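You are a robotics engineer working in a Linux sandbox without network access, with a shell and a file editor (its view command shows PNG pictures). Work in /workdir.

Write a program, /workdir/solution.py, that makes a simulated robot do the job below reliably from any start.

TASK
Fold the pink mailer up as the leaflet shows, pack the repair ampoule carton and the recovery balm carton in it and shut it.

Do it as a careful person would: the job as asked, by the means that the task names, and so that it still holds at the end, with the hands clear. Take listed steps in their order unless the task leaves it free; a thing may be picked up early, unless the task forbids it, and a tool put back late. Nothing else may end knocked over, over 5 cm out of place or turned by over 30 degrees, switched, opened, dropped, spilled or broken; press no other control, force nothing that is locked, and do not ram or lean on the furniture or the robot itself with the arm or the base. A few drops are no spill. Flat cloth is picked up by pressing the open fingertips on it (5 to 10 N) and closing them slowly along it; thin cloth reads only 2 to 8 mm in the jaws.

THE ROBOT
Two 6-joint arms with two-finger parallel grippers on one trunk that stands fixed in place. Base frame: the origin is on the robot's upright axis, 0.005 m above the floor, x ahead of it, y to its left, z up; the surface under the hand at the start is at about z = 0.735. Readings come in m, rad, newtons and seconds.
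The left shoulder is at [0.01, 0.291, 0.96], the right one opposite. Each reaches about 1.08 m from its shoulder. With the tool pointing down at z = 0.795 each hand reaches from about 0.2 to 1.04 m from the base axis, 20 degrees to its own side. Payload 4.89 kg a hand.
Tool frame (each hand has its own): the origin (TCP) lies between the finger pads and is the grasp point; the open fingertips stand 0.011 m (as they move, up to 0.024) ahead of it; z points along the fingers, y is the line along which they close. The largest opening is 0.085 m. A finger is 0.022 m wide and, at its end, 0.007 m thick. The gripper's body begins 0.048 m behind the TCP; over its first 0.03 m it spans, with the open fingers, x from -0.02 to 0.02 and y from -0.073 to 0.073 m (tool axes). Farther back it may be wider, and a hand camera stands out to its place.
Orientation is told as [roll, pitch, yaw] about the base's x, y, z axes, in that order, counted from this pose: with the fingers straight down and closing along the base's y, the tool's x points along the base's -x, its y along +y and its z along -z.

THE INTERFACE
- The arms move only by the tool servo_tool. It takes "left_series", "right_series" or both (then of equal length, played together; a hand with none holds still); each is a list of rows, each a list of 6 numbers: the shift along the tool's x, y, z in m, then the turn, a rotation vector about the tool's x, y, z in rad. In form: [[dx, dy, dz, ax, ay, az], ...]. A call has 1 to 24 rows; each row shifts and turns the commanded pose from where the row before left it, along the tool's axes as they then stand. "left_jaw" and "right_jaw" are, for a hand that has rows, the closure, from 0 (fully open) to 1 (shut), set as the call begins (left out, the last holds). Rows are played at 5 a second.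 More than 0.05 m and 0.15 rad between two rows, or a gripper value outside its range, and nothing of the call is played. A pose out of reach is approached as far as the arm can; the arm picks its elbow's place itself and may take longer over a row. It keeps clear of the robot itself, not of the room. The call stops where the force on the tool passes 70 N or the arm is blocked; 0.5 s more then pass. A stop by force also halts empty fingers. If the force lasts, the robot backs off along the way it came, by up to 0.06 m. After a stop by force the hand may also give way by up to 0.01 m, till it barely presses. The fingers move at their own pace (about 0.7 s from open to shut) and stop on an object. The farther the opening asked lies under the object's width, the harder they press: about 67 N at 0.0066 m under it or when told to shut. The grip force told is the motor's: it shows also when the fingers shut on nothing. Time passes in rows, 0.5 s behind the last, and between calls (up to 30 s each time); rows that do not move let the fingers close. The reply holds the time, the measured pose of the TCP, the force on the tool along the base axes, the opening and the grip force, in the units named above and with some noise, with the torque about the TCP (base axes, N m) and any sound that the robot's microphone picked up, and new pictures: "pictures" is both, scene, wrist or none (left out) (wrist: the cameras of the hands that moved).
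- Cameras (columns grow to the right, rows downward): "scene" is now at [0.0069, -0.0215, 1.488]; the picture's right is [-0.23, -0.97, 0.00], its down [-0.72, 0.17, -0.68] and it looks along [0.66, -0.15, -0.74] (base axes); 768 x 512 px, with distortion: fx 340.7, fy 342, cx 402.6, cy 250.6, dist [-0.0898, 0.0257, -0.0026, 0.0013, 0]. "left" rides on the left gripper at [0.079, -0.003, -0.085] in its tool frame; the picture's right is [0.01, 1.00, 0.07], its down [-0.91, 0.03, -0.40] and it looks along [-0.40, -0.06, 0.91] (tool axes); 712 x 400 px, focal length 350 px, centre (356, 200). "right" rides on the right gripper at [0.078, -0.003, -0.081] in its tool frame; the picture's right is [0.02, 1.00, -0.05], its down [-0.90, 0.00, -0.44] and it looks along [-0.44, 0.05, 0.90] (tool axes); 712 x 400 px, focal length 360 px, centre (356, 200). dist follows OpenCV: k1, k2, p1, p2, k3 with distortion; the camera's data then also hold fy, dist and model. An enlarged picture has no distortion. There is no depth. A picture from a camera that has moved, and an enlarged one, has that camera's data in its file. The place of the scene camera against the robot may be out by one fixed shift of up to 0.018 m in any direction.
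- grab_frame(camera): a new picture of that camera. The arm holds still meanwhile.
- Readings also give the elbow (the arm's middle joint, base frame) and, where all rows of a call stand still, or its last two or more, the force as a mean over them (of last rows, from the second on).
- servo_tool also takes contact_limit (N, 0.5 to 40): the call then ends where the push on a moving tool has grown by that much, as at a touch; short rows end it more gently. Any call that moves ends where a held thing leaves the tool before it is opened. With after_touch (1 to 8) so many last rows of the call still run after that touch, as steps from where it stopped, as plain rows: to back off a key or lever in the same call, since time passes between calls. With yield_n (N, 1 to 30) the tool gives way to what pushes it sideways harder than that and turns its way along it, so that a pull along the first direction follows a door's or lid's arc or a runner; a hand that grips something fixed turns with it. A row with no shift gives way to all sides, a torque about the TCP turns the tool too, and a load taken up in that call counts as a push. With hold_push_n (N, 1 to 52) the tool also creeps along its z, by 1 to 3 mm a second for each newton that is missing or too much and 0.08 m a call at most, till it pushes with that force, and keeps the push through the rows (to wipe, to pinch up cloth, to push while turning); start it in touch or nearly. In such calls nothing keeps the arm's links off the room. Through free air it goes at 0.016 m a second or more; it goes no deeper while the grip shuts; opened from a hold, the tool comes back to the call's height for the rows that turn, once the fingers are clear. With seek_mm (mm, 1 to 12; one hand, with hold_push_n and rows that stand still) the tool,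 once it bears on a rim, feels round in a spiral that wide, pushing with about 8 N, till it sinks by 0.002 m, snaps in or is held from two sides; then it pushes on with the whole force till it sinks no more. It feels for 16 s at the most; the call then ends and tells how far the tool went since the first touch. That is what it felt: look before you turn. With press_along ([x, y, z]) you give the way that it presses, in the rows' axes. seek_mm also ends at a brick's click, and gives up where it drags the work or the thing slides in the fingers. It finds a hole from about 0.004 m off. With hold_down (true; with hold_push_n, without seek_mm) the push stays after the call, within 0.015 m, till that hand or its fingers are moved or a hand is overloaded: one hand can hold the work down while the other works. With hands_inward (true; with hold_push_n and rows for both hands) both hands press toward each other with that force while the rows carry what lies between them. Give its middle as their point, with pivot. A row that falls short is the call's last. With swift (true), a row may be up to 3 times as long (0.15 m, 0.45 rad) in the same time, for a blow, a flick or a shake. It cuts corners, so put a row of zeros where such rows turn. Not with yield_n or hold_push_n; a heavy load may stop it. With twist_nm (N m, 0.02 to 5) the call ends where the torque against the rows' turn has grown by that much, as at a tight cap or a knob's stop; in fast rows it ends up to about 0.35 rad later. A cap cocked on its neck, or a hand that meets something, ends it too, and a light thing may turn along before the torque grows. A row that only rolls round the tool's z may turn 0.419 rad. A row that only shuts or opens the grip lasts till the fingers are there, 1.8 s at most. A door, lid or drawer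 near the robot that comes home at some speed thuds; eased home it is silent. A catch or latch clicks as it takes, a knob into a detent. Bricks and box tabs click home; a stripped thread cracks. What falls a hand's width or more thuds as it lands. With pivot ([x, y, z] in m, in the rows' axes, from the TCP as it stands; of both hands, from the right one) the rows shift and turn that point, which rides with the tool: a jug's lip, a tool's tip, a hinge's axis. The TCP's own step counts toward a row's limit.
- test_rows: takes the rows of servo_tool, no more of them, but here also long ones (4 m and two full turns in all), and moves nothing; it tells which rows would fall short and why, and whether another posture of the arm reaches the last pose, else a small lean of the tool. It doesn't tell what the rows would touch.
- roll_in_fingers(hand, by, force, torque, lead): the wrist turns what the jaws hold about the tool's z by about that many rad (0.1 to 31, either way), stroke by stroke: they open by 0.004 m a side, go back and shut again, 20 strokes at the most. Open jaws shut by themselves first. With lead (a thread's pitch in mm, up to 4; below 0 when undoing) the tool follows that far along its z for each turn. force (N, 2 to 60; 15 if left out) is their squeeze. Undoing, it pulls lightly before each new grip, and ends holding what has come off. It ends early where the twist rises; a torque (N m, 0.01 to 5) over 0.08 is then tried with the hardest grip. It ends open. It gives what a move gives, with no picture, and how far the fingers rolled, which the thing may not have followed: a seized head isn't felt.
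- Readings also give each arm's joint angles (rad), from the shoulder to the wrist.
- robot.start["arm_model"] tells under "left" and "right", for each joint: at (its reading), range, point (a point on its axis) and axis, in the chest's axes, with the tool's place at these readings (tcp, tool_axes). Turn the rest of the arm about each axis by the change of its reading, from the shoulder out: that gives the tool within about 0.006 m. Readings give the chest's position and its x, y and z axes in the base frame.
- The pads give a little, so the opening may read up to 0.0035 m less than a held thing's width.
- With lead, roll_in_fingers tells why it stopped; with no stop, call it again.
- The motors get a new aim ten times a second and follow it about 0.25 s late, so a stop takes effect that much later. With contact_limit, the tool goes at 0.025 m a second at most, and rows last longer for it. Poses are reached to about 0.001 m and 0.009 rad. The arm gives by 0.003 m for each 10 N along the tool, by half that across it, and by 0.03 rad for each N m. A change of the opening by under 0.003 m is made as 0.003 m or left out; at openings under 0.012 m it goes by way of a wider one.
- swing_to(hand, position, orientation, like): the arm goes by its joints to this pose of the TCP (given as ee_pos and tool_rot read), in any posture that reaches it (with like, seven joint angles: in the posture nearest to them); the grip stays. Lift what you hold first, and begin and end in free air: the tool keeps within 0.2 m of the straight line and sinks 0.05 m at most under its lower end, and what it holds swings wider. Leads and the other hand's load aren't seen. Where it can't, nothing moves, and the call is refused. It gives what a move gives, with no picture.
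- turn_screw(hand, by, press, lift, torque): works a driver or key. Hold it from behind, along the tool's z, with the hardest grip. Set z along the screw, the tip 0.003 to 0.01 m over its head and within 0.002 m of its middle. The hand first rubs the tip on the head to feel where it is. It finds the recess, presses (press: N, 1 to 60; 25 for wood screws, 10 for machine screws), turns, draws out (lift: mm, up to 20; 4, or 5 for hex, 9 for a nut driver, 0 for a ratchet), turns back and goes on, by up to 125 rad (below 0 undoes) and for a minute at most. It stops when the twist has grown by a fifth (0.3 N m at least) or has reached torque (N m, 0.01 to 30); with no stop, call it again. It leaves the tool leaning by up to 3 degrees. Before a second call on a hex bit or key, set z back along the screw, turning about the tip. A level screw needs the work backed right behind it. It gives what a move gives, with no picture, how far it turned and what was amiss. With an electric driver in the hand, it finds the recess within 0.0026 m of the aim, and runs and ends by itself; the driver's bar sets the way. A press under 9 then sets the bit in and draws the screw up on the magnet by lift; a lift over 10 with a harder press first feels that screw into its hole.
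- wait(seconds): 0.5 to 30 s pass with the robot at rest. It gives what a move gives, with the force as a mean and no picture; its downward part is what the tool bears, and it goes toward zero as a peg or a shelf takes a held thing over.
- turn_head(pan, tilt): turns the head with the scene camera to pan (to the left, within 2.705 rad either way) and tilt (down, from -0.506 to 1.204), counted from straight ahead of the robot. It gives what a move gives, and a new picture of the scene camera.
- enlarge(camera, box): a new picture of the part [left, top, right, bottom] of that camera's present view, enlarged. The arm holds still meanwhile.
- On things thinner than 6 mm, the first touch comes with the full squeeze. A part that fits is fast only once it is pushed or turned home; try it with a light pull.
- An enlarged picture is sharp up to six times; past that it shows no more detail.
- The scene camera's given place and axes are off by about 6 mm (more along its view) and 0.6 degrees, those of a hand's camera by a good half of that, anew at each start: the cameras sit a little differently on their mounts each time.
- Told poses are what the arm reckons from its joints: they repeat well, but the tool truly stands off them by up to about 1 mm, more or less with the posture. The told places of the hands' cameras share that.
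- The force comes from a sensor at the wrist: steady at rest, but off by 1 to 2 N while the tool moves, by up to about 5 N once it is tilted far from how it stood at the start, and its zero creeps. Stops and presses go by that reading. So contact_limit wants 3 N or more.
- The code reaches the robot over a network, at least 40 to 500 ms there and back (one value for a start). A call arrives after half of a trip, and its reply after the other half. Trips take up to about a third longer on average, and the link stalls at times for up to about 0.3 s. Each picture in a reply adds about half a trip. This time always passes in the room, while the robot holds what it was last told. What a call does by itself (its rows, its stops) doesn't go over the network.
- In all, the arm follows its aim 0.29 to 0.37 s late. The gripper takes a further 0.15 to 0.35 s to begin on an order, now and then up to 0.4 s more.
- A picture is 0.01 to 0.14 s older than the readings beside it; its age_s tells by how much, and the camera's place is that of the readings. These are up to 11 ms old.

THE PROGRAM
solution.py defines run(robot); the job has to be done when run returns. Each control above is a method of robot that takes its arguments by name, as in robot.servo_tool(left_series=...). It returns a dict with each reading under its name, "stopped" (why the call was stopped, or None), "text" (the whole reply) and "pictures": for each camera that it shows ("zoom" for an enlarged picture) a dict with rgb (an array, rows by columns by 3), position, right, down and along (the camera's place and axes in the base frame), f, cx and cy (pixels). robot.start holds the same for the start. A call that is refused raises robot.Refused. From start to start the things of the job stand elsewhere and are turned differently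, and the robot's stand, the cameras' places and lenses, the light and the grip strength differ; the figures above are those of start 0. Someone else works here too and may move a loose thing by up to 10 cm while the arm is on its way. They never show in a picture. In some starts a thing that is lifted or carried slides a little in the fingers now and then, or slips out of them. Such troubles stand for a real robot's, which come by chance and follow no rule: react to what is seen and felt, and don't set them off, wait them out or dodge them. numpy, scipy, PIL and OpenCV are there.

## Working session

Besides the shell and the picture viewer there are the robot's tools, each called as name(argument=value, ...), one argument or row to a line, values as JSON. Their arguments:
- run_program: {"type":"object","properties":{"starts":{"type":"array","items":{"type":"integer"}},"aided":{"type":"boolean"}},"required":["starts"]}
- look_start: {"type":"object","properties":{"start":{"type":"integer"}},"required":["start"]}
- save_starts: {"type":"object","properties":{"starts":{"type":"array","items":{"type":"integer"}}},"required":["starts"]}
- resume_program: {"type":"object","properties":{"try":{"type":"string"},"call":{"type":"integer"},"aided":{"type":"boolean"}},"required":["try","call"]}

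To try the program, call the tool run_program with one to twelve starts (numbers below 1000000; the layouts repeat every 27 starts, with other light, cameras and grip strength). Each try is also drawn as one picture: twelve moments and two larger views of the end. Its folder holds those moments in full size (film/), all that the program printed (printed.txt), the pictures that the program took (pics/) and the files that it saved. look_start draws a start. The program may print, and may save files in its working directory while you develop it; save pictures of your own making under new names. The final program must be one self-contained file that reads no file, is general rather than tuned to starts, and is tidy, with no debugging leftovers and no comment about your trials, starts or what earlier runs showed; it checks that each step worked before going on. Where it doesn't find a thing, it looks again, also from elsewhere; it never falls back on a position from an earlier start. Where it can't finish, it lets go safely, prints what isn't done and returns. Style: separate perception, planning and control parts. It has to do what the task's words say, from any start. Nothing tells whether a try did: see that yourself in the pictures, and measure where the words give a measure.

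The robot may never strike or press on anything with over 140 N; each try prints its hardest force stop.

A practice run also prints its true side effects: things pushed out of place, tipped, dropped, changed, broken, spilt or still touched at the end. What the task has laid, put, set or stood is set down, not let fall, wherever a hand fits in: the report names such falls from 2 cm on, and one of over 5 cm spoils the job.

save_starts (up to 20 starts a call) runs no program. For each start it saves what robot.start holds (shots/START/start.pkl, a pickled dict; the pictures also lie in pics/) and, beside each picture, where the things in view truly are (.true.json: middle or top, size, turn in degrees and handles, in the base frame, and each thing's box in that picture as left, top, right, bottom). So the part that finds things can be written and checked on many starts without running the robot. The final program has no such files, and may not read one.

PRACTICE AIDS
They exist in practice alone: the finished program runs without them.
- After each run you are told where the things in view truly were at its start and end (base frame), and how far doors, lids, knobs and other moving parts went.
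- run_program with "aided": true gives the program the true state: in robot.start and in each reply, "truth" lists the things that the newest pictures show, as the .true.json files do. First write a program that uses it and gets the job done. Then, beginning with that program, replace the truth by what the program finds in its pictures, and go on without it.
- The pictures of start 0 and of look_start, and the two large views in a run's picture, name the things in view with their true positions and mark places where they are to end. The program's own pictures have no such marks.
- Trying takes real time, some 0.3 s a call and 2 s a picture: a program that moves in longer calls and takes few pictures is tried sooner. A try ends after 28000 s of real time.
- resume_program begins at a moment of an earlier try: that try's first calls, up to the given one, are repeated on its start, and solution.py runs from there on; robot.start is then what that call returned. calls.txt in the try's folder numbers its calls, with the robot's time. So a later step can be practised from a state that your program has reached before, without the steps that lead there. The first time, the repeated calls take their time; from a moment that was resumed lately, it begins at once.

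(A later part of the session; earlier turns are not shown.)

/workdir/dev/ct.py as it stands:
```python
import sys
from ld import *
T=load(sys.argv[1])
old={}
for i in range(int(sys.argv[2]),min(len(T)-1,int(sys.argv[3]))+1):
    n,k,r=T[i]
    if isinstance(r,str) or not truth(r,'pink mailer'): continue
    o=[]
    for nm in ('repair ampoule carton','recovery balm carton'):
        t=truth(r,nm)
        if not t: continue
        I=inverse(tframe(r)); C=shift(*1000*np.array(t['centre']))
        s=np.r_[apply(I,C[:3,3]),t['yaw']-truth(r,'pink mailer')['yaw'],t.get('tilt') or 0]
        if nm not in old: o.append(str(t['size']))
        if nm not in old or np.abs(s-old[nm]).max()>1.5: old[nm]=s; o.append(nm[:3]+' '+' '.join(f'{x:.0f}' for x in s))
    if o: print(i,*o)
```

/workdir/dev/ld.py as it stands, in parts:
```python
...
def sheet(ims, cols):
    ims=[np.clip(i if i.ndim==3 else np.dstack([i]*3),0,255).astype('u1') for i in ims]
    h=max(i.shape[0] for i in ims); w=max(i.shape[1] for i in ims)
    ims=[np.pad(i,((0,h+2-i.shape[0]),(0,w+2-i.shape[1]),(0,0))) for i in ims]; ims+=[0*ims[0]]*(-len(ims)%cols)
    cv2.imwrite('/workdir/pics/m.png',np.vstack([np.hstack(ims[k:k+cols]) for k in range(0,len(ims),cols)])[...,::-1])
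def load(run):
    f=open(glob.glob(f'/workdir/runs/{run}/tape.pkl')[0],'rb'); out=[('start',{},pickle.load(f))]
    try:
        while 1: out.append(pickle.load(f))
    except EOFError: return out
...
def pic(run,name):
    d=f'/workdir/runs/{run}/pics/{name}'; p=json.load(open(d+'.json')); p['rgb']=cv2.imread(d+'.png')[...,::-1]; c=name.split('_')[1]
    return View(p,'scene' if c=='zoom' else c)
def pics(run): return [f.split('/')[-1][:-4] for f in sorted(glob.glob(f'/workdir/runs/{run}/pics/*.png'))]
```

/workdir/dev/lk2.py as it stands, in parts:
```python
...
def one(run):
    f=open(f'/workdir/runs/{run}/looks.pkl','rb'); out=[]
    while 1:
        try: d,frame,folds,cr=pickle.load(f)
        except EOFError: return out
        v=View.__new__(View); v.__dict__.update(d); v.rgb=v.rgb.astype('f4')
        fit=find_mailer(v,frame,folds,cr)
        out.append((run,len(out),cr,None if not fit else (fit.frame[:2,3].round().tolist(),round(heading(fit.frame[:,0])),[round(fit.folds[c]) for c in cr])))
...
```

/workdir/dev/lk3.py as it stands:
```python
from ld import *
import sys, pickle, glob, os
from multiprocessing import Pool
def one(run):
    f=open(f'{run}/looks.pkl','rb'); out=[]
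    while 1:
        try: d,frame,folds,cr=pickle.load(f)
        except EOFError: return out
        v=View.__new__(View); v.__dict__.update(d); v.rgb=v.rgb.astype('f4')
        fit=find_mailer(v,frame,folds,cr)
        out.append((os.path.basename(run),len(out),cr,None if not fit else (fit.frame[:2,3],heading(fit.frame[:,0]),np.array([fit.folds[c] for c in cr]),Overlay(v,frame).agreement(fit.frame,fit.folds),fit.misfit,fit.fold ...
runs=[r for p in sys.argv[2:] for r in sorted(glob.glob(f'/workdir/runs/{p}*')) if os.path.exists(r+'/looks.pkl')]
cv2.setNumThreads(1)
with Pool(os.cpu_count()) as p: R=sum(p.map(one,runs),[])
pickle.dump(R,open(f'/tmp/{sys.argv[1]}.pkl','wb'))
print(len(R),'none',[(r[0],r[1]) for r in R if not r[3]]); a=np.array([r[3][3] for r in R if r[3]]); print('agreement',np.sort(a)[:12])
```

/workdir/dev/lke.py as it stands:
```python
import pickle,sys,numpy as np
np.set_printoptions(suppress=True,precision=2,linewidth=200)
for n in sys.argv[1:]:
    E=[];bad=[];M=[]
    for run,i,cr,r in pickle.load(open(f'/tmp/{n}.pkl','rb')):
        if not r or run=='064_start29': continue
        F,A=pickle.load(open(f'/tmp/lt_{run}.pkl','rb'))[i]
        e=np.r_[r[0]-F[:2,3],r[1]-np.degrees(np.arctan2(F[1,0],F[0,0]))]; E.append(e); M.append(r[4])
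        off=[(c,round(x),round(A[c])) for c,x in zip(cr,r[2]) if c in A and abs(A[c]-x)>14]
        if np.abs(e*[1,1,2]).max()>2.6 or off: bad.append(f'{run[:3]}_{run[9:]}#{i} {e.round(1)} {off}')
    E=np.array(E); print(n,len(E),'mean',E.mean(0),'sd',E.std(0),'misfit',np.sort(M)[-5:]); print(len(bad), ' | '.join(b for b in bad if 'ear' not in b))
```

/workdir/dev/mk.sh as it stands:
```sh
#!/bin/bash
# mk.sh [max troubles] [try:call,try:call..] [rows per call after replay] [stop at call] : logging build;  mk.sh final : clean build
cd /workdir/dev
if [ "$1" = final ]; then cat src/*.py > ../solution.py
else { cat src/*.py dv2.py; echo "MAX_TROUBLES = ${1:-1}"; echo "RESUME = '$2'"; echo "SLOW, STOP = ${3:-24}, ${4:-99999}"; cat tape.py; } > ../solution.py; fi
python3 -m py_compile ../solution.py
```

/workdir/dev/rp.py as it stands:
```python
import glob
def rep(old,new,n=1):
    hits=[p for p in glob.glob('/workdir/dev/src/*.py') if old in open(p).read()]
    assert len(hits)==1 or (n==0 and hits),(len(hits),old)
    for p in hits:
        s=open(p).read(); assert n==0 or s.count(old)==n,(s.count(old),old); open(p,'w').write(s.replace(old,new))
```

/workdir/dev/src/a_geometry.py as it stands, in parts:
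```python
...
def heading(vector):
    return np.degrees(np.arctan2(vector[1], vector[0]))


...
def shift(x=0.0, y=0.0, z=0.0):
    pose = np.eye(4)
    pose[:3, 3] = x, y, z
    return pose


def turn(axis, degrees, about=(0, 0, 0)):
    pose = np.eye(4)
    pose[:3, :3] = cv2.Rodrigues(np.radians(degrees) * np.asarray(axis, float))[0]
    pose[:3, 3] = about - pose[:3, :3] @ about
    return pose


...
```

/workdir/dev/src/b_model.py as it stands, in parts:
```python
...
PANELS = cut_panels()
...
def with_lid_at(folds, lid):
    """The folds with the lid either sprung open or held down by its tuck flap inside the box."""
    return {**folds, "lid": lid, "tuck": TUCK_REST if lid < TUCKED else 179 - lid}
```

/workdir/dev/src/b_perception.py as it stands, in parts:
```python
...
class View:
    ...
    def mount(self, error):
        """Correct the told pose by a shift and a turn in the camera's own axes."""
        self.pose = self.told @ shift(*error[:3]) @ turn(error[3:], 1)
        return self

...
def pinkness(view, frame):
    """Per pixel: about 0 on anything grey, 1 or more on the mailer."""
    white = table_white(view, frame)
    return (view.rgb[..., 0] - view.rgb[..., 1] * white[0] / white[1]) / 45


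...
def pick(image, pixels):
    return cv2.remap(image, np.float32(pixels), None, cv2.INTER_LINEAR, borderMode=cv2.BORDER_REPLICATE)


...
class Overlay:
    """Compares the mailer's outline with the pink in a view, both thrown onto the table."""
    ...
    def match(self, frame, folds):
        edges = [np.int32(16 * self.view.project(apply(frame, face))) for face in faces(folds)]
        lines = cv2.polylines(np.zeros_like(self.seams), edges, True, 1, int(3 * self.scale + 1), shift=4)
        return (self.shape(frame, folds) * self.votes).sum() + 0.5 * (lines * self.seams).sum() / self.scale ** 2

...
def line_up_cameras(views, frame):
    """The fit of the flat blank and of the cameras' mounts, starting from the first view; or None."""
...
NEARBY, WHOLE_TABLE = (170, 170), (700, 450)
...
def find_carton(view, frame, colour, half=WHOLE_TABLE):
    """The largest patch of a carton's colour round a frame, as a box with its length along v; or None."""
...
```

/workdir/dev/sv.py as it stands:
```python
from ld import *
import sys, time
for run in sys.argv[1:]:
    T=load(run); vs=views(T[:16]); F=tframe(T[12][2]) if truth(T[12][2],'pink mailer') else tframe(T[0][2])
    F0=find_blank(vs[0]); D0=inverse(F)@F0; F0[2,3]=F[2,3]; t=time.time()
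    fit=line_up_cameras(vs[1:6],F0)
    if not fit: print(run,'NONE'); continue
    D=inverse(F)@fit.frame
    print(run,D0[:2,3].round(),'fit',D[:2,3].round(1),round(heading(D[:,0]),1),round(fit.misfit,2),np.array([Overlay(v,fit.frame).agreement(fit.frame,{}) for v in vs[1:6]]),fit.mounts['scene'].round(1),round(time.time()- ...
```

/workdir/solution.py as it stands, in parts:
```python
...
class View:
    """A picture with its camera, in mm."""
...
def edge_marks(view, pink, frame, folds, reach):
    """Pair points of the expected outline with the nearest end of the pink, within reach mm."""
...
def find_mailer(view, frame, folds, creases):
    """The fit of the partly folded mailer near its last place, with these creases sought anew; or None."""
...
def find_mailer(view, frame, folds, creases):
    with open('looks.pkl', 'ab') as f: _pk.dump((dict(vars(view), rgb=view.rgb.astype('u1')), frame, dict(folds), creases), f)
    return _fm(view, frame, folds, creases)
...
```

View /workdir/pics/m.png

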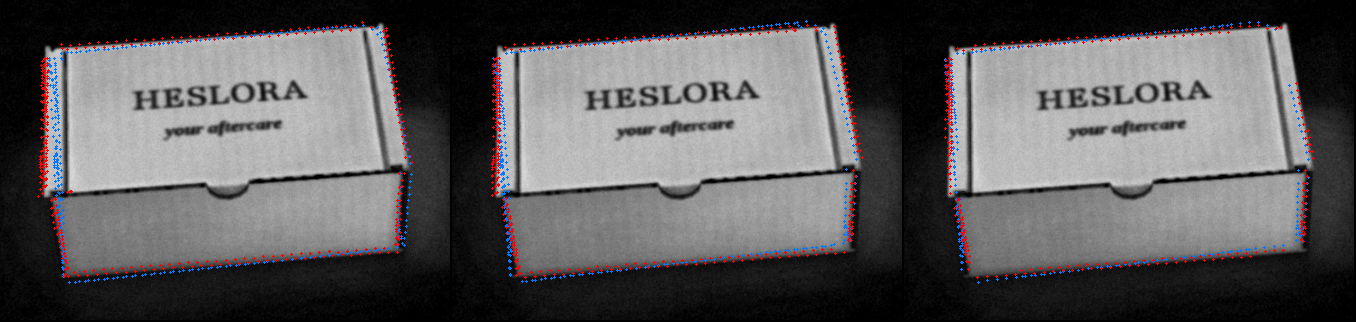

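```bash
cd /workdir/dev; python3 - <<'E'
from rp import rep
rep('''    aside = normals * max(4 * scale, 2)
    behind, ahead = pick(np.float32(shape), [pixels - aside, pixels + aside]).round()
    normals *= (behind - ahead)[:, None]
    offsets = np.linspace(-1.5, 1.5, 61) * max(reach * scale, 4)
    profiles = pick(np.clip(pink, 0, 1 if reach > 4 else 3), pixels[:, None] + offsets[:, None] * normals[:, None])
''','''
    def across(image, distances):
        return pick(np.float32(image), pixels[:, None] + np.array(distances)[:, None] * normals[:, None])

    aside = max(4 * scale, 2)
    normals *= -np.diff(across(shape, (-aside, aside)).round())
    depth = np.maximum(aside * across(shape, np.linspace(0, aside, 16)).mean(1) - 0.7, 0)
    offsets = np.linspace(-1.5, 1.5, 61) * max(reach * scale, 4)
    profiles = across(np.clip(pink, 0, 1 if reach > 4 else 3), offsets)
''')
rep('''+ offsets[10 + peak, None] * normals''','''+ (offsets[10 + peak] - depth)[:, None] * normals''')
E
OMP_NUM_THREADS=1 python3 lk3.py b 064 067 068 072 073 | head -1 | sed 's/_start/_/g; s/[ ,]//g' | cut -c1-400; python3 lke.py b;  python3 sv.py 068_start35 068_start57 068_start64 2>&1 | tail -4 | cut -c1-160
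```

```text
528none[('064_31'16)('067_35'14)('067_35'15)('067_35'16)('067_35'17)('067_35'18)('067_35'19)('067_35'20)('067_35'21)('068_38'16)('073_40'16)('073_56'16)]
b 507 mean [ 0.56 -0.11  0.1 ] sd [0.81 1.   0.61] misfit [1.25 1.25 1.29 1.33 1.43]
33 064_28#2 [5.  0.7 0.4] [] | 064_28#5 [ 2.6 -0.   0.4] [] | 064_30#2 [ 2.8  0.8 -0.1] [] | 064_31#14 [ 0.6  2.6 -0.4] [] | 064_31#15 [ 0.3  2.8 -0.2] [] | 068_38#15 [-0.5  1.1 -1.4] [] | 068_57#16 [-0.6 -1.7  1.7] [] | 073_39#8 [ 0.9 -2.3  1.4] [] | 073_58#3 [ 2.9 -1.7  0.6] [] | 073_58#4 [ 3.3 -1.   0.3] [] | 073_58#5 [ 3.1 -1.5  0.6] [] | 073_58#6 [ 3.7 -1.6  0.5] [] | 073_58#16 [0.5 3.2 3.2] [] | 073_58#17 [-0.1  2.6  3.5] [] | 073_58#18 [0.4 3.2 3.2] [] | 073_58#19 [-0.1  2.7  3.6] [] | 073_58#20 [0.4 3.1 3.2] [] | 073_58#21 [-0.5  2.8  3.4] [] | 073_58#22 [0.3 3.3 3. ] [] | 073_58#23 [0.1 2.6 3.7] [] | 073_58#24 [0.5 3.1 3.2] [] | 073_58#25 [-0.1  2.6  3.7] [] | 073_59#8 [ 1.1 -2.7  0.2] []
068_start35 [-7.  5.] fit [ 0.7 -0.1] -0.5 0.39 [0.97 0.98 0.98 0.96 0.97] [2.6 7.9 1.4 0.2 0.2 0.3] 1.0
068_start57 [13. 34.] fit [ 0.3 -0.6] 0.6 0.37 [0.97 0.98 0.97 0.99 0.98] [ 0.9 11.3 -4.  -0.5  0.2 -0.2] 1.0
068_start64 [-1. 21.] fit [0.5 0.6] 0.4 0.31 [0.97 0.97 0.97 0.96 0.97] [ 8.7  8.  -6.4 -0.5 -0.2 -0.1] 1.0
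```

```bash
cd /workdir/dev; cp old/src_073/b_perception.py src/; python3 - <<'E'
from rp import rep
rep('''    good = (drops.max(1) > 0.25) & (peak > 0) & (peak < 40)
''','''    good = np.flatnonzero((drops.max(1) > 0.25) & (peak > 0) & (peak < 40))
    # Where several edges lie along one stretch of the outline, the outermost one counts.
    good = good[np.argsort(peak[good])]
    stretches = (pixels + offsets[10 + peak, None] * normals) // (5 * scale)
    good = good[np.unique(stretches[good], axis=0, return_index=True)[1]]
''')
E
OMP_NUM_THREADS=1 python3 lk3.py b 064 067 068 072 073 | head -1 | sed 's/_start/_/g; s/[ ,]//g' | cut -c1-400; python3 lke.py b;  python3 sv.py 068_start35 068_start57 068_start64 2>&1 | tail -4 | cut -c1-160
```

```text
528none[('064_30'16)('064_31'16)('067_29'17)('067_34'16)('067_35'14)('067_35'15)('067_35'16)('067_35'17)('067_35'18)('067_35'19)('067_35'20)('067_35'21)('067_36'16)('068_38'16)('068_57'16)('073_15'16)('073_39'16)('073_56'16)('073_58'17)]
b 500 mean [ 0.54 -0.15  0.04] sd [0.76 0.81 0.34] misfit [1.3  1.33 1.36 1.4  1.44]
15 064_31#14 [ 0.7  2.6 -0.4] [] | 064_31#15 [ 0.3  2.8 -0.2] [] | 073_58#4 [ 2.8 -1.2  0.3] [] | 073_58#5 [ 2.9 -1.6  0.5] [] | 073_58#6 [ 3.4 -1.6  0.5] []
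068_start35 [-7.  5.] fit [ 0.6 -0.1] -0.5 0.36 [0.97 0.98 0.97 0.96 0.97] [3.  7.8 2.  0.2 0.2 0.3] 1.1
068_start57 [13. 34.] fit [ 0.3 -0.5] 0.6 0.36 [0.97 0.98 0.97 0.99 0.98] [ 0.6 11.4 -3.5 -0.5  0.2 -0.2] 1.2
068_start64 [-1. 21.] fit [0.6 0.6] 0.4 0.29 [0.97 0.97 0.96 0.96 0.97] [ 8.6  7.1 -6.  -0.6 -0.2 -0.1] 0.9
```

```bash
cd /workdir/dev; python3 - <<'E'
from rp import rep
rep('fit.misfit < 1.5 and','fit.misfit < 2.5 and')
E
OMP_NUM_THREADS=1 python3 lk3.py b 064 067 068 072 073 | sed 's/_start/_/g; s/, //g' | cut -c1-400; python3 lke.py b; python3 - <<'E'
import pickle,numpy as np,collections
np.set_printoptions(suppress=True,precision=1,linewidth=200)
for n in 'ab':
    G=collections.defaultdict(list)
    for run,i,cr,r in pickle.load(open(f'/tmp/{n}.pkl','rb')):
        if not r or run=='064_start29' or run=='067_start35' and i>13: continue
        F,A=pickle.load(open(f'/tmp/lt_{run}.pkl','rb'))[i]
        G[min(i,16)].append(np.r_[r[0]-F[:2,3],r[1]-np.degrees(np.arctan2(F[1,0],F[0,0]))])
    print(n); print(np.array([np.sqrt(np.mean(np.square(G[i]),0)) for i in sorted(G)]).T)
E
```

```text
528 none [('067_35'14)('067_35'15)('067_35'16)('067_35'17)('067_35'18)('067_35'19)('067_35'20)('067_35'21)]
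agreement [0.71 0.78 0.8  0.82 0.82 0.83 0.83 0.83 0.83 0.83 0.83 0.84]
b 511 mean [ 0.54 -0.14  0.04] sd [0.76 0.83 0.35] misfit [1.73 1.78 1.82 1.82 1.88]
16 064_31#14 [ 0.7  2.6 -0.4] [] | 064_31#15 [ 0.3  2.8 -0.2] [] | 064_31#16 [-0.   3.2 -0.5] [] | 073_58#4 [ 2.8 -1.2  0.3] [] | 073_58#5 [ 2.9 -1.6  0.5] [] | 073_58#6 [ 3.4 -1.6  0.5] []
a
[[0.5 0.7 1.3 0.7 0.8 0.9 0.9 0.7 0.9 0.8 0.8 0.9 0.8 0.8 1.  0.8 0.8]
 [0.8 0.8 0.7 0.7 0.7 0.8 0.8 0.7 1.1 0.9 0.9 0.8 0.7 0.7 1.  1.  0.8]
 [0.3 0.3 0.3 0.3 0.3 0.3 0.3 0.3 0.5 0.4 0.5 0.5 0.3 0.4 0.5 0.5 0.8]]
b
[[0.5 0.7 0.5 0.7 0.9 1.  1.1 0.9 1.  1.  1.  1.1 0.9 1.  1.  1.  1.2]
 [0.8 0.8 0.8 0.7 0.7 0.8 0.8 0.7 0.8 1.  0.8 0.8 0.7 0.9 1.  1.1 1.1]
 [0.3 0.3 0.3 0.3 0.3 0.3 0.3 0.3 0.4 0.5 0.4 0.5 0.3 0.4 0.3 0.4 0.3]]
```

```bash
cd /workdir/dev; python3 sv.py $(ls ../runs | grep -E "^(064|067|073)") 2>&1 | cut -c1-48 | paste - - ; cat > tc.py <<'E'
from ld import *
import ld
C=[]
def em(view,pink,F,fo,reach):
    r=edge_marks(view,pink,F,fo,reach)
    if reach==4: C.append(len(r[0]))
    return r
ld.edge_marks=em
for run in ('073_start58','072_start35','073_start39'):
    f=open(f'/workdir/runs/{run}/looks.pkl','rb')
    try:
        while 1:
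            d,frame,folds,cr=pickle.load(f); v=View.__new__(View); v.__dict__.update(d); v.rgb=v.rgb.astype('f4'); find_mailer(v,frame,folds,cr)
    except EOFError: print(C); C.clear()
E
python3 tc.py; ./mk.sh final; cp -r src old/src_074; cp ../solution.py old/final_074.py; grep -c -E "truth|pickle|open\(" ../solution.py
```

```text
064_start10 [-10.   6.] fit [-0.6  0.1] 0.0 0.33	064_start27 [-20.  -2.] fit [1.4 0.6] -0.3 0.33 
064_start28 [4. 2.] fit [ 0.1 -0.4] 0.9 0.31 [0.	064_start29 [20. 47.] fit [-0.5 -0.5] 0.0 0.35 [
064_start30 [12.  8.] fit [-0.6 -0.4] 0.1 0.38 [	064_start31 [-9. -4.] fit [-1.  1.] -0.5 0.38 [0
064_start32 [-16.  32.] fit [0.8 0.7] -0.3 0.33 	064_start38 [2. 6.] fit [-0.8 -0.8] -0.1 0.29 [0
067_start29 [20. 47.] fit [-0.4 -0.4] 0.0 0.33 [	067_start33 [  8. -11.] fit [0.2 0.6] 0.3 0.31 [
067_start34 [-4. 17.] fit [ 0.7 -1.3] 0.5 0.45 [	067_start35 [-7.  5.] fit [ 0.7 -0. ] 0.5 0.32 [
067_start36 [-14.   9.] fit [-0.3 -0.1] 0.5 0.3 	067_start37 [-24. -10.] fit [ 0.5 -0.3] 0.1 0.31
067_start38 [2. 6.] fit [-0.7 -1. ] 0.1 0.29 [0.	067_start57 [13. 34.] fit [ 0.  -0.5] 0.5 0.36 [
073_start15 [3. 3.] fit [0.1 0.5] -0.1 0.43 [0.9	073_start39 [-17. -22.] fit [ 0.8 -0.2] 1.0 0.39
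073_start40 [5. 0.] fit [0.6 0. ] -0.2 0.32 [0.9	073_start41 [-4. -7.] fit [-0.3 -0.9] 0.2 0.32 [
073_start43 [-12.   8.] fit [-0.4  0.8] 0.0 0.34	073_start56 [18.  6.] fit [ 0.4 -0.1] 0.2 0.44 [
073_start58 [-2. 24.] fit [1.5 0.2] 0.2 0.46 [0.	073_start59 [-6.  5.] fit [ 1.3 -0.4] -0.3 0.32 
[260, 290, 291, 254, 255, 246, 243, 237, 214, 170, 164, 171, 162, 115, 132, 137, 125, 123, 125, 117, 128, 122, 127, 118, 126, 118]
[266, 289, 289, 253, 257, 260, 259, 223, 229, 191, 185, 184, 178, 129, 136, 163, 142, 130, 141, 128]
[268, 289, 284, 256, 258, 252, 243, 226, 228, 192, 194, 191, 179, 143, 135, 165, 132]
0
```

run_program(
  starts=[17,18,19,20,21],
)

```text
start 17: the program ran to its end; ended at 774 s after 308 calls; force stops 0; side effects: none; picture: runs/074_start17/film.png
truly, at the start (base frame, m): pink mailer middle [0.724, 0.033, 0.733], turned -50.0 degrees; repair ampoule carton middle [0.72, 0.389, 0.742], turned -77.0 degrees; pink mailer inside top [0.727, 0.035, 0.735], turned -50.0 degrees; recovery balm carton middle [0.864, -0.208, 0.742], turned -70.0 degrees; pink mailer left inner wall middle [0.601, 0.179, 0.733], turned to 0.0 degrees (shut 90.0, open 0.0); pink mailer left wall top middle [0.623, 0.153, 0.733], turned to 0.0 degrees (shut 90.0, open 0.0); pink mailer left outer wall middle [0.645, 0.127, 0.733], turned to -0.0 degrees (shut 90.0, open 0.0); pink mailer left back ear middle [0.717, 0.172, 0.733], turned to 0.0 degrees (shut 90.0, open 0.0); pink mailer left lid wing middle [0.788, 0.22, 0.733], turned to 0.0 degrees (shut 90.0, open 0.0); pink mailer left front ear middle [0.588, 0.064, 0.733], turned to -0.0 degrees (shut 90.0, open 0.0); pink mailer right front ear middle [0.731, -0.107, 0.733], turned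 to -0.0 degrees (shut 90.0, open 0.0); pink mailer back wall middle [0.789, 0.088, 0.733], turned to -0.0 degrees (shut 90.0, open 0.0); pink mailer front wall middle [0.658, -0.022, 0.733], turned to 0.0 degrees (shut 90.0, open 0.0); pink mailer lid middle [0.854, 0.141, 0.733], turned to -0.0 degrees (shut 90.0, open 0.0); pink mailer right outer wall middle [0.802, -0.061, 0.733], turned to -0.0 degrees (shut 90.0, open 0.0); pink mailer tuck flap middle [0.915, 0.193, 0.733], turned to -0.0 degrees (shut 90.0, open 0.0)
truly, at the end (base frame, m): pink mailer middle [0.671, 0.018, 0.733], turned -80.0 degrees; recovery balm carton middle [0.676, -0.013, 0.745], turned -82.0 degrees; pink mailer left wall top middle [0.656, 0.105, 0.796], turned to 92.9 degrees (shut 90.0, open 0.0); pink mailer right wall top middle [0.685, -0.068, 0.796], turned to 93.4 degrees (shut 90.0, open 0.0); pink mailer left front ear middle [0.626, 0.099, 0.764], turned to 89.5 degrees (shut 90.0, open 0.0); pink mailer left outer wall middle [0.655, 0.108, 0.765], turned to 89.6 degrees (shut 90.0, open 0.0); pink mailer right outer wall middle [0.686, -0.072, 0.765], turned to 89.6 degrees (shut 90.0, open 0.0); pink mailer left lid wing middle [0.655, 0.094, 0.781], turned to 96.3 degrees (shut 90.0, open 0.0); pink mailer right lid wing middle [0.681, -0.058, 0.781], turned to 95.8 degrees (shut 90.0, open 0.0); pink mailer left inner wall middle [0.657, 0.101, 0.765], turned to 86.4 degrees (shut 90.0, open 0.0); pink mailer right inner wall middle [0.685, -0.065, 0.765], turned to 85.9 degrees (shut 90.0, open 0.0); pink mailer lid middle [0.671, 0.018, 0.804], turned to 80.7 degrees (shut 90.0, open 0.0); pink mailer tuck flap middle [0.62, 0.01, 0.783], turned to 97.8 degrees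 (shut 90.0, open 0.0); pink mailer front wall middle [0.617, 0.009, 0.765], turned to 89.7 degrees (shut 90.0, open 0.0); blue plug middle [0.942, -0.402, 0.739], turned 98.0 degrees; pink mailer back wall middle [0.723, 0.027, 0.765], turned to 91.2 degrees (shut 90.0, open 0.0)
truly, parts that move: pink mailer left inner wall turns from 90 (shut) to 0 (open) degrees: 0 at the start, 0 to 110.8 on the way, 86.4 at the end; pink mailer left wall top turns from 90 (shut) to 0 (open) degrees: 0 at the start, 0 to 99.5 on the way, 92.9 at the end; pink mailer left outer wall turns from 90 (shut) to 0 (open) degrees: -0 at the start, -0.1 to 93.7 on the way, 89.6 at the end; pink mailer left back ear turns from 90 (shut) to 0 (open) degrees: 0 at the start, 0 to 142.2 on the way, 89.5 at the end; pink mailer left lid wing turns from 90 (shut) to 0 (open) degrees: 0 at the start, -0.7 to 172 on the way, 96.3 at the end; pink mailer left front ear turns from 90 (shut) to 0 (open) degrees: -0 at the start, -0 to 144.3 on the way, 89.5 at the end; pink mailer right front ear turns from 90 (shut) to 0 (open) degrees: -0 at the start, -0 to 143.6 on the way, 89.5 at the end; pink mailer back wall turns from 90 (shut) to 0 (open) degrees: -0 at the start, -0.6 to 103 on the way, 91.2 at the end
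The mailer is folded, packed and shut.

start 18: the program ran to its end; ended at 674 s after 285 calls; force stops 0; side effects: none; picture: runs/074_start18/film.png
truly, at the start (base frame, m): pink mailer middle [0.756, 0.031, 0.744], turned -102.0 degrees; repair ampoule carton middle [0.815, 0.402, 0.751], turned -106.0 degrees; pink mailer inside top [0.76, 0.031, 0.745], turned -102.0 degrees; recovery balm carton middle [0.789, -0.247, 0.751], turned -61.0 degrees; pink mailer left front ear middle [0.697, 0.158, 0.744], turned to -0.0 degrees (shut 90.0, open 0.0); pink mailer left inner wall middle [0.796, 0.219, 0.744], turned to 0.0 degrees (shut 90.0, open 0.0); pink mailer right inner wall middle [0.717, -0.156, 0.744], turned to 0.0 degrees (shut 90.0, open 0.0); pink mailer right wall top middle [0.724, -0.123, 0.744], turned to 0.0 degrees (shut 90.0, open 0.0); pink mailer left wall top middle [0.788, 0.185, 0.744], turned to 0.0 degrees (shut 90.0, open 0.0); pink mailer right outer wall middle [0.731, -0.088, 0.744], turned to -0.0 degrees (shut 90.0, open 0.0); pink mailer left outer wall middle [0.781, 0.151, 0.744], turned to -0.0 degrees (shut 90.0, open 0.0); pink mailer right front ear middle [0.651, -0.06, 0.744], turned to -0.0 degrees (shut 90.0, open 0.0); pink mailer right back ear middle [0.815, -0.095, 0.744], turned to 0.0 degrees (shut 90.0, open 0.0); pink mailer front wall middle [0.673, 0.049, 0.744], turned to 0.0 degrees (shut 90.0, open 0.0); pink mailer left back ear middle [0.861, 0.123, 0.744], turned to 0.0 degrees (shut 90.0, open 0.0); pink mailer right lid wing middle [0.901, -0.104, 0.744], turned to 0.0 degrees (shut 90.0, open 0.0)
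truly, at the end (base frame, m): pink mailer middle [0.707, 0.059, 0.744], turned -92.0 degrees; pink mailer right wall top middle [0.705, -0.029, 0.807], turned to 90.7 degrees (shut 90.0, open 0.0); pink mailer left wall top middle [0.71, 0.147, 0.806], turned to 93.7 degrees (shut 90.0, open 0.0); pink mailer right front ear middle [0.674, -0.028, 0.774], turned to 89.5 degrees (shut 90.0, open 0.0); pink mailer right outer wall middle [0.705, -0.032, 0.775], turned to 89.6 degrees (shut 90.0, open 0.0); pink mailer left outer wall middle [0.71, 0.15, 0.775], turned to 89.6 degrees (shut 90.0, open 0.0); pink mailer right inner wall middle [0.705, -0.025, 0.776], turned to 88.7 degrees (shut 90.0, open 0.0); pink mailer left inner wall middle [0.71, 0.143, 0.775], turned to 85.6 degrees (shut 90.0, open 0.0); pink mailer right lid wing middle [0.706, -0.018, 0.781], turned to 95.9 degrees (shut 90.0, open 0.0); pink mailer left lid wing middle [0.711, 0.136, 0.781], turned to 97.3 degrees (shut 90.0, open 0.0); pink mailer lid middle [0.708, 0.059, 0.804], turned to 91.4 degrees (shut 90.0, open 0.0); pink mailer front wall middle [0.653, 0.061, 0.775], turned to 89.3 degrees (shut 90.0, open 0.0); pink mailer tuck flap middle [0.656, 0.061, 0.774], turned to 88.2 degrees (shut 90.0, open 0.0); pink mailer back wall middle [0.761, 0.058, 0.775], turned to 91.1 degrees (shut 90.0, open 0.0); blue plug middle [0.913, -0.411, 0.749], turned 88.0 degrees; yellow plug middle [0.938, -0.394, 0.749], turned 89.0 degrees
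truly, parts that move: pink mailer left front ear turns from 90 (shut) to 0 (open) degrees: -0 at the start, -0 to 140.7 on the way, 89.5 at the end; pink mailer left inner wall turns from 90 (shut) to 0 (open) degrees: 0 at the start, 0 to 98.8 on the way, 85.6 at the end; pink mailer right inner wall turns from 90 (shut) to 0 (open) degrees: 0 at the start, 0 to 109.5 on the way, 88.7 at the end; pink mailer right wall top turns from 90 (shut) to 0 (open) degrees: 0 at the start, 0 to 99.6 on the way, 90.7 at the end; pink mailer left wall top turns from 90 (shut) to 0 (open) degrees: 0 at the start, 0 to 99.5 on the way, 93.7 at the end; pink mailer right outer wall turns from 90 (shut) to 0 (open) degrees: -0 at the start, -0 to 92.7 on the way, 89.6 at the end; pink mailer left outer wall turns from 90 (shut) to 0 (open) degrees: -0 at the start, -0.1 to 93.4 on the way, 89.6 at the end; pink mailer right front ear turns from 90 (shut) to 0 (open) degrees: -0 at the start, -0 to 143.5 on the way, 89.5 at the end
The mailer is folded, packed and shut.

start 19: the program ran to its end; ended at 677 s after 296 calls; force stops 0; side effects: none; picture: runs/074_start19/film.png
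truly, at the start (base frame, m): pink mailer middle [0.748, 0.046, 0.739], turned -42.0 degrees; repair ampoule carton middle [0.769, 0.46, 0.747], turned -52.0 degrees; pink mailer inside top [0.751, 0.049, 0.741], turned -42.0 degrees; recovery balm carton middle [0.886, -0.187, 0.747], turned -68.0 degrees; pink mailer front wall middle [0.691, -0.017, 0.739], turned to 0.0 degrees (shut 90.0, open 0.0); pink mailer right front ear middle [0.774, -0.091, 0.739], turned to -0.0 degrees (shut 90.0, open 0.0); pink mailer left front ear middle [0.609, 0.058, 0.739], turned to -0.0 degrees (shut 90.0, open 0.0); pink mailer left inner wall middle [0.606, 0.175, 0.739], turned to 0.0 degrees (shut 90.0, open 0.0); pink mailer right outer wall middle [0.839, -0.036, 0.739], turned to -0.0 degrees (shut 90.0, open 0.0); pink mailer left outer wall middle [0.658, 0.128, 0.739], turned to -0.0 degrees (shut 90.0, open 0.0); pink mailer left wall top middle [0.632, 0.152, 0.739], turned to 0.0 degrees (shut 90.0, open 0.0); pink mailer right wall top middle [0.865, -0.059, 0.739], turned to 0.0 degrees (shut 90.0, open 0.0); pink mailer left back ear middle [0.722, 0.183, 0.739], turned to 0.0 degrees (shut 90.0, open 0.0); pink mailer right inner wall middle [0.891, -0.082, 0.739], turned to 0.0 degrees (shut 90.0, open 0.0); pink mailer left lid wing middle [0.786, 0.241, 0.739], turned to 0.0 degrees (shut 90.0, open 0.0); pink mailer back wall middle [0.806, 0.11, 0.739], turned to -0.0 degrees (shut 90.0, open 0.0)
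truly, at the end (base frame, m): pink mailer middle [0.716, 0.058, 0.739], turned -80.0 degrees; pink mailer right wall top middle [0.732, -0.028, 0.802], turned to 88.4 degrees (shut 90.0, open 0.0); pink mailer left wall top middle [0.701, 0.144, 0.802], turned to 93.6 degrees (shut 90.0, open 0.0); pink mailer right front ear middle [0.702, -0.033, 0.77], turned to 89.5 degrees (shut 90.0, open 0.0); pink mailer right outer wall middle [0.732, -0.031, 0.771], turned to 89.6 degrees (shut 90.0, open 0.0); pink mailer left front ear middle [0.671, 0.139, 0.77], turned to 89.5 degrees (shut 90.0, open 0.0); pink mailer left outer wall middle [0.7, 0.148, 0.771], turned to 89.6 degrees (shut 90.0, open 0.0); pink mailer right inner wall middle [0.731, -0.024, 0.771], turned to 90.9 degrees (shut 90.0, open 0.0); pink mailer right lid wing middle [0.731, -0.017, 0.777], turned to 97.7 degrees (shut 90.0, open 0.0); pink mailer left inner wall middle [0.701, 0.141, 0.771], turned to 85.7 degrees (shut 90.0, open 0.0); pink mailer left lid wing middle [0.704, 0.134, 0.777], turned to 96.0 degrees (shut 90.0, open 0.0); pink mailer lid middle [0.716, 0.058, 0.8], turned to 91.4 degrees (shut 90.0, open 0.0); blue plug middle [0.992, -0.342, 0.744], turned 99.0 degrees; pink mailer front wall middle [0.663, 0.049, 0.77], turned to 89.2 degrees (shut 90.0, open 0.0); pink mailer tuck flap middle [0.666, 0.049, 0.77], turned to 88.2 degrees (shut 90.0, open 0.0); blue plug middle [0.998, -0.368, 0.744], turned 97.0 degrees
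truly, parts that move: pink mailer front wall turns from 90 (shut) to 0 (open) degrees: 0 at the start, -3.2 to 90.4 on the way, 89.2 at the end; pink mailer right front ear turns from 90 (shut) to 0 (open) degrees: -0 at the start, -0 to 146.5 on the way, 89.5 at the end; pink mailer left front ear turns from 90 (shut) to 0 (open) degrees: -0 at the start, -0 to 142.1 on the way, 89.5 at the end; pink mailer left inner wall turns from 90 (shut) to 0 (open) degrees: 0 at the start, 0 to 109.3 on the way, 85.7 at the end; pink mailer right outer wall turns from 90 (shut) to 0 (open) degrees: -0 at the start, -0 to 91.3 on the way, 89.6 at the end; pink mailer left outer wall turns from 90 (shut) to 0 (open) degrees: -0 at the start, -0.4 to 93.1 on the way, 89.6 at the end; pink mailer left wall top turns from 90 (shut) to 0 (open) degrees: 0 at the start, 0 to 99.4 on the way, 93.6 at the end; pink mailer right wall top turns from 90 (shut) to 0 (open) degrees: 0 at the start, 0 to 99.5 on the way, 88.4 at the end
The mailer is folded, packed and shut.

start 20: the program ran to its end; ended at 73 s after 43 calls; force stops 0; side effects: none; picture: runs/074_start20/film.png
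truly, at the start (base frame, m): pink mailer middle [0.763, -0.287, 0.736], turned -125.0 degrees; repair ampoule carton middle [0.841, 0.096, 0.744], turned -71.0 degrees; pink mailer inside top [0.767, -0.289, 0.738], turned -125.0 degrees; recovery balm carton middle [0.735, -0.548, 0.745], turned -113.0 degrees; pink mailer right inner wall middle [0.653, -0.444, 0.736], turned to 0.0 degrees (shut 90.0, open 0.0); pink mailer right front ear middle [0.631, -0.33, 0.736], turned to -0.0 degrees (shut 90.0, open 0.0); pink mailer right wall top middle [0.673, -0.416, 0.736], turned to 0.0 degrees (shut 90.0, open 0.0); pink mailer right outer wall middle [0.693, -0.387, 0.736], turned to -0.0 degrees (shut 90.0, open 0.0); pink mailer left front ear middle [0.758, -0.147, 0.736], turned to -0.0 degrees (shut 90.0, open 0.0); pink mailer front wall middle [0.693, -0.238, 0.736], turned to 0.0 degrees (shut 90.0, open 0.0); pink mailer right back ear middle [0.768, -0.426, 0.736], turned to 0.0 degrees (shut 90.0, open 0.0)
truly, at the end (base frame, m): pink mailer middle [0.763, -0.287, 0.736], turned -125.0 degrees; repair ampoule carton middle [0.841, 0.096, 0.744], turned -71.0 degrees; pink mailer inside top [0.767, -0.289, 0.738], turned -125.0 degrees; recovery balm carton middle [0.735, -0.548, 0.745], turned -113.0 degrees; pink mailer left inner wall middle [0.873, -0.13, 0.736], turned to -0.0 degrees (shut 90.0, open 0.0); pink mailer left wall top middle [0.854, -0.158, 0.736], turned to 0.0 degrees (shut 90.0, open 0.0); pink mailer right inner wall middle [0.654, -0.444, 0.736], turned to -0.0 degrees (shut 90.0, open 0.0); pink mailer left outer wall middle [0.834, -0.186, 0.736], turned to -0.0 degrees (shut 90.0, open 0.0); pink mailer left front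 ear middle [0.758, -0.147, 0.736], turned to 0.0 degrees (shut 90.0, open 0.0); pink mailer right wall top middle [0.673, -0.416, 0.736], turned to 0.1 degrees (shut 90.0, open 0.0); pink mailer right outer wall middle [0.693, -0.387, 0.736], turned to -0.0 degrees (shut 90.0, open 0.0); pink mailer right front ear middle [0.631, -0.33, 0.736], turned to 0.0 degrees (shut 90.0, open 0.0); pink mailer left back ear middle [0.896, -0.244, 0.736], turned to 0.0 degrees (shut 90.0, open 0.0); pink mailer right back ear middle [0.769, -0.426, 0.736], turned to 0.0 degrees (shut 90.0, open 0.0); pink mailer front wall middle [0.694, -0.238, 0.736], turned to 0.0 degrees (shut 90.0, open 0.0); pink mailer left lid wing middle [0.961, -0.3, 0.736], turned to 0.0 degrees (shut 90.0, open 0.0)
truly, parts that move: pink mailer right inner wall turns from 90 (shut) to 0 (open) degrees: 0 at the start, 0 to 0 on the way, -0 at the end; pink mailer right front ear turns from 90 (shut) to 0 (open) degrees: -0 at the start, -0 to -0 on the way, 0 at the end; pink mailer right wall top turns from 90 (shut) to 0 (open) degrees: 0 at the start, 0 to 0.1 on the way, 0.1 at the end; pink mailer right outer wall turns from 90 (shut) to 0 (open) degrees: -0 at the start, -0 to -0 on the way, -0 at the end; pink mailer left front ear turns from 90 (shut) to 0 (open) degrees: -0 at the start, -0 to -0 on the way, 0 at the end; pink mailer front wall turns from 90 (shut) to 0 (open) degrees: 0 at the start, 0 to 0 on the way, 0 at the end; pink mailer right back ear turns from 90 (shut) to 0 (open) degrees: 0 at the start, 0 to 0 on the way, 0 at the end; pink mailer left outer wall turns from 90 (shut) to 0 (open) degrees: -0 at the start, -0 to -0 on the way, -0 at the end
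Trouble trying to raise the back wall: the left hand cannot reach its place
Trouble trying to raise the back wall: the left hand cannot reach its place
Trouble trying to raise the back wall: the left hand cannot reach its place
Trouble trying to raise the back wall: the left hand cannot reach its place
Trouble trying to raise the back wall: the left hand cannot reach its place
Not done: raise the back wall; raise the front wall; fold in the right ears; fold in the left ears; raise the left outer wall; raise the right outer wall; lock the left inner wall; lock the right inner wall; pack the repair ampoule carton; pack the recovery balm carton; fold the tuck flap; fold the lid's left wing; fold the lid's right wing; shut the lid

start 21: the program ran to its end; ended at 661 s after 293 calls; force stops 0; side effects: none; picture: runs/074_start21/film.png
truly, at the start (base frame, m): pink mailer middle [0.767, 0.152, 0.747], turned -89.0 degrees; repair ampoule carton middle [0.76, 0.518, 0.755], turned -64.0 degrees; pink mailer inside top [0.771, 0.152, 0.748], turned -89.0 degrees; recovery balm carton middle [0.934, -0.106, 0.754], turned -107.0 degrees; pink mailer right front ear middle [0.686, 0.039, 0.747], turned to -0.0 degrees (shut 90.0, open 0.0); pink mailer left front ear middle [0.681, 0.262, 0.747], turned to -0.0 degrees (shut 90.0, open 0.0); pink mailer right inner wall middle [0.771, -0.039, 0.747], turned to 0.0 degrees (shut 90.0, open 0.0); pink mailer right wall top middle [0.771, -0.005, 0.747], turned to 0.0 degrees (shut 90.0, open 0.0); pink mailer left inner wall middle [0.763, 0.344, 0.747], turned to 0.0 degrees (shut 90.0, open 0.0); pink mailer left wall top middle [0.764, 0.31, 0.747], turned to 0.0 degrees (shut 90.0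, open 0.0); pink mailer right outer wall middle [0.77, 0.03, 0.747], turned to -0.0 degrees (shut 90.0, open 0.0); pink mailer left outer wall middle [0.765, 0.275, 0.747], turned to -0.0 degrees (shut 90.0, open 0.0); pink mailer front wall middle [0.682, 0.151, 0.747], turned to 0.0 degrees (shut 90.0, open 0.0); pink mailer left back ear middle [0.849, 0.265, 0.747], turned to 0.0 degrees (shut 90.0, open 0.0); pink mailer right back ear middle [0.854, 0.043, 0.747], turned to 0.0 degrees (shut 90.0, open 0.0)
truly, at the end (base frame, m): pink mailer middle [0.729, 0.119, 0.747], turned -85.0 degrees; pink mailer right wall top middle [0.737, 0.032, 0.809], turned to 93.1 degrees (shut 90.0, open 0.0); pink mailer left wall top middle [0.721, 0.206, 0.81], turned to 89.4 degrees (shut 90.0, open 0.0); pink mailer right front ear middle [0.706, 0.029, 0.777], turned to 89.5 degrees (shut 90.0, open 0.0); pink mailer right outer wall middle [0.737, 0.028, 0.778], turned to 89.6 degrees (shut 90.0, open 0.0); pink mailer left outer wall middle [0.721, 0.21, 0.778], turned to 89.6 degrees (shut 90.0, open 0.0); pink mailer right inner wall middle [0.736, 0.036, 0.778], turned to 86.3 degrees (shut 90.0, open 0.0); pink mailer right lid wing middle [0.737, 0.042, 0.784], turned to 95.0 degrees (shut 90.0, open 0.0); pink mailer left inner wall middle [0.722, 0.203, 0.779], turned to 90.0 degrees (shut 90.0, open 0.0); pink mailer left lid wing middle [0.723, 0.196, 0.784], turned to 95.1 degrees (shut 90.0, open 0.0); pink mailer lid middle [0.729, 0.119, 0.807], turned to 91.3 degrees (shut 90.0, open 0.0); pink mailer front wall middle [0.675, 0.114, 0.778], turned to 89.2 degrees (shut 90.0, open 0.0); pink mailer tuck flap middle [0.678, 0.115, 0.777], turned to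 88.2 degrees (shut 90.0, open 0.0); pink mailer back wall middle [0.782, 0.124, 0.778], turned to 91.2 degrees (shut 90.0, open 0.0); blue plug middle [1.026, -0.284, 0.751], turned 95.0 degrees; blue plug middle [1.032, -0.31, 0.751], turned 95.0 degrees
truly, parts that move: pink mailer right front ear turns from 90 (shut) to 0 (open) degrees: -0 at the start, -0 to 142.4 on the way, 89.5 at the end; pink mailer left front ear turns from 90 (shut) to 0 (open) degrees: -0 at the start, -0 to 145.9 on the way, 89.5 at the end; pink mailer right inner wall turns from 90 (shut) to 0 (open) degrees: 0 at the start, 0 to 109.7 on the way, 86.3 at the end; pink mailer right wall top turns from 90 (shut) to 0 (open) degrees: 0 at the start, 0 to 99.4 on the way, 93.1 at the end; pink mailer left inner wall turns from 90 (shut) to 0 (open) degrees: 0 at the start, 0 to 109.4 on the way, 90 at the end; pink mailer left wall top turns from 90 (shut) to 0 (open) degrees: 0 at the start, 0 to 98.6 on the way, 89.4 at the end; pink mailer right outer wall turns from 90 (shut) to 0 (open) degrees: -0 at the start, -0 to 93.1 on the way, 89.6 at the end; pink mailer left outer wall turns from 90 (shut) to 0 (open) degrees: -0 at the start, -0.4 to 93 on the way, 89.6 at the end
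The mailer is folded, packed and shut.
```

```bash
cd /workdir/dev; python3 - <<'E'
from ld import *
r='074_start17'; P=pics(r); print(P[-26:])
Zs=[p for p in P if 'zoom' in p]
sel=[Zs[-10],Zs[-8],Zs[-4]]+P[-6:]
print(sel)
sheet([cv2.resize(pic(r,n).rgb,(470,290),interpolation=cv2.INTER_AREA) for n in sel],3)
E
sed -n '272,308p' ../runs/074_start17/calls.txt | sed 's/ s servo_tool//' | tr '\n' ';'
```

```text
['152_zoom', '188_zoom', '223_zoom', '225_left', '226_right', '229_left', '231_left', '243_zoom', '244_zoom', '246_left', '247_right', '250_right', '252_right', '264_zoom', '265_zoom', '275_zoom', '293_zoom', '315_zoom', '320_zoom', '322_left', '332_left', '338_zoom', '344_zoom', '346_left', '356_zoom', '358_left']
['244_zoom', '265_zoom', '320_zoom', '332_left', '338_zoom', '344_zoom', '346_left', '356_zoom', '358_left']
272 667.4 s enlarge;273 671.3;274 671.7 s grab_frame;275 675.7;276 681.2;277 684.0;278 687.8;279 689.7;280 693.8;281 696.5;282 700.0;283 700.3 s grab_frame;284 701.8;285 704.4;286 708.4;287 710.4;288 714.4;289 714.7 s enlarge;290 718.9;291 724.8;292 728.4;293 732.4;294 732.7 s enlarge;295 736.8;296 737.1 s grab_frame;297 741.2;298 746.7;299 749.4;300 751.4;301 754.5;302 758.5;303 760.5;304 764.5;305 764.8 s enlarge;306 768.9;307 769.3 s grab_frame;308 773.4;
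```

View /workdir/pics/m.png

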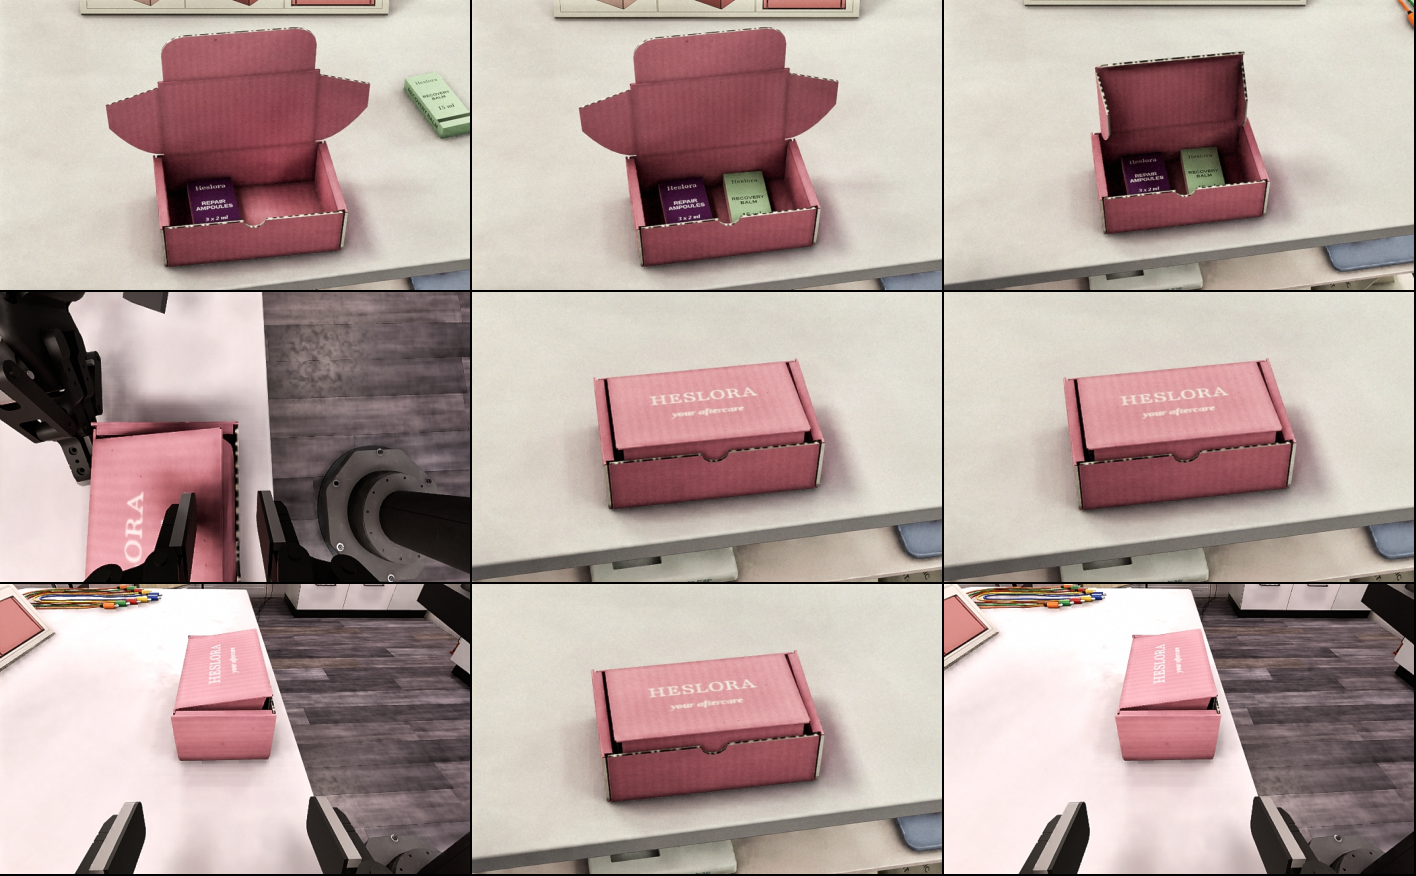

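```bash
cd /workdir/dev; sed -n '190,209p' ../runs/074_start17/calls.txt | sed 's/ s servo_tool//' | tr '\n' ';'; echo; cat > t17.py <<'E'
from ld import *
r='074_start17'
vs=[pic(r,n) for n in pics(r)[4:9]]
fit=line_up_cameras(vs,shift(724,33,731.6)@turn(Z,-50)); M=fit.mounts
v=pic(r,'250_right').mount(M['right']); c=find_carton(v,shift(864,-208,731.6)@turn(Z,-70),light_green,NEARBY); print(c.frame[:3,3],heading(c.frame[:,0]),c.width,c.length)
folds={k:89 for k in PANELS if k not in('floor',)}; folds.update({'left wing':95,'right wing':95}); folds=with_lid_at(folds,90)
F=shift(671,18,731.6)@turn(Z,-80)
f=find_mailer(pic(r,'356_zoom').mount(M['scene']),F,folds,()); F=f.frame; print(F[:3,3],heading(F[:,0]))
w=pic(r,'358_left').mount(M['left']); o=Overlay(w,F)
print([(l,round(o.match(F,with_lid_at(f.folds,l)))) for l in range(70,91,2)])
sheet([cv2.resize(i,(500,281)) for i in (v.rgb,pic(r,'252_right').rgb,np.clip(pinkness(w,F),0,1.5)*170)],3)
E
python3 t17.py; python3 ct.py 073_start58 2>&1 | tail -12 | cut -c1-150
```

```text
190 483.5;191 485.6;192 487.1;193 489.1;194 494.1;195 495.9;196 500.3;197 501.9;198 503.9;199 507.4;200 507.8 s enlarge;201 508.4 s enlarge;202 510.5;203 510.9 s grab_frame;204 511.3 s grab_frame;205 513.0;206 515.2;207 515.5 s grab_frame;208 517.6;209 517.9 s grab_frame;
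[ 864.59 -208.58  731.6 ] -70.0006103515625 42.49990945011149 100.29476352862015
[671.14  19.32 731.6 ] -80.52896040696024
[(70, 2572), (72, 2692), (74, 2763), (76, 2805), (78, 2923), (80, 2978), (82, 3032), (84, 3049), (86, 2983), (88, 2946), (90, 2940)]
Traceback (most recent call last):
  File "/workdir/dev/ct.py", line 5, in <module>
    for i in range(int(sys.argv[2]),min(len(T)-1,int(sys.argv[3]))+1):
                       ~~~~~~~~^^^
IndexError: list index out of range
```

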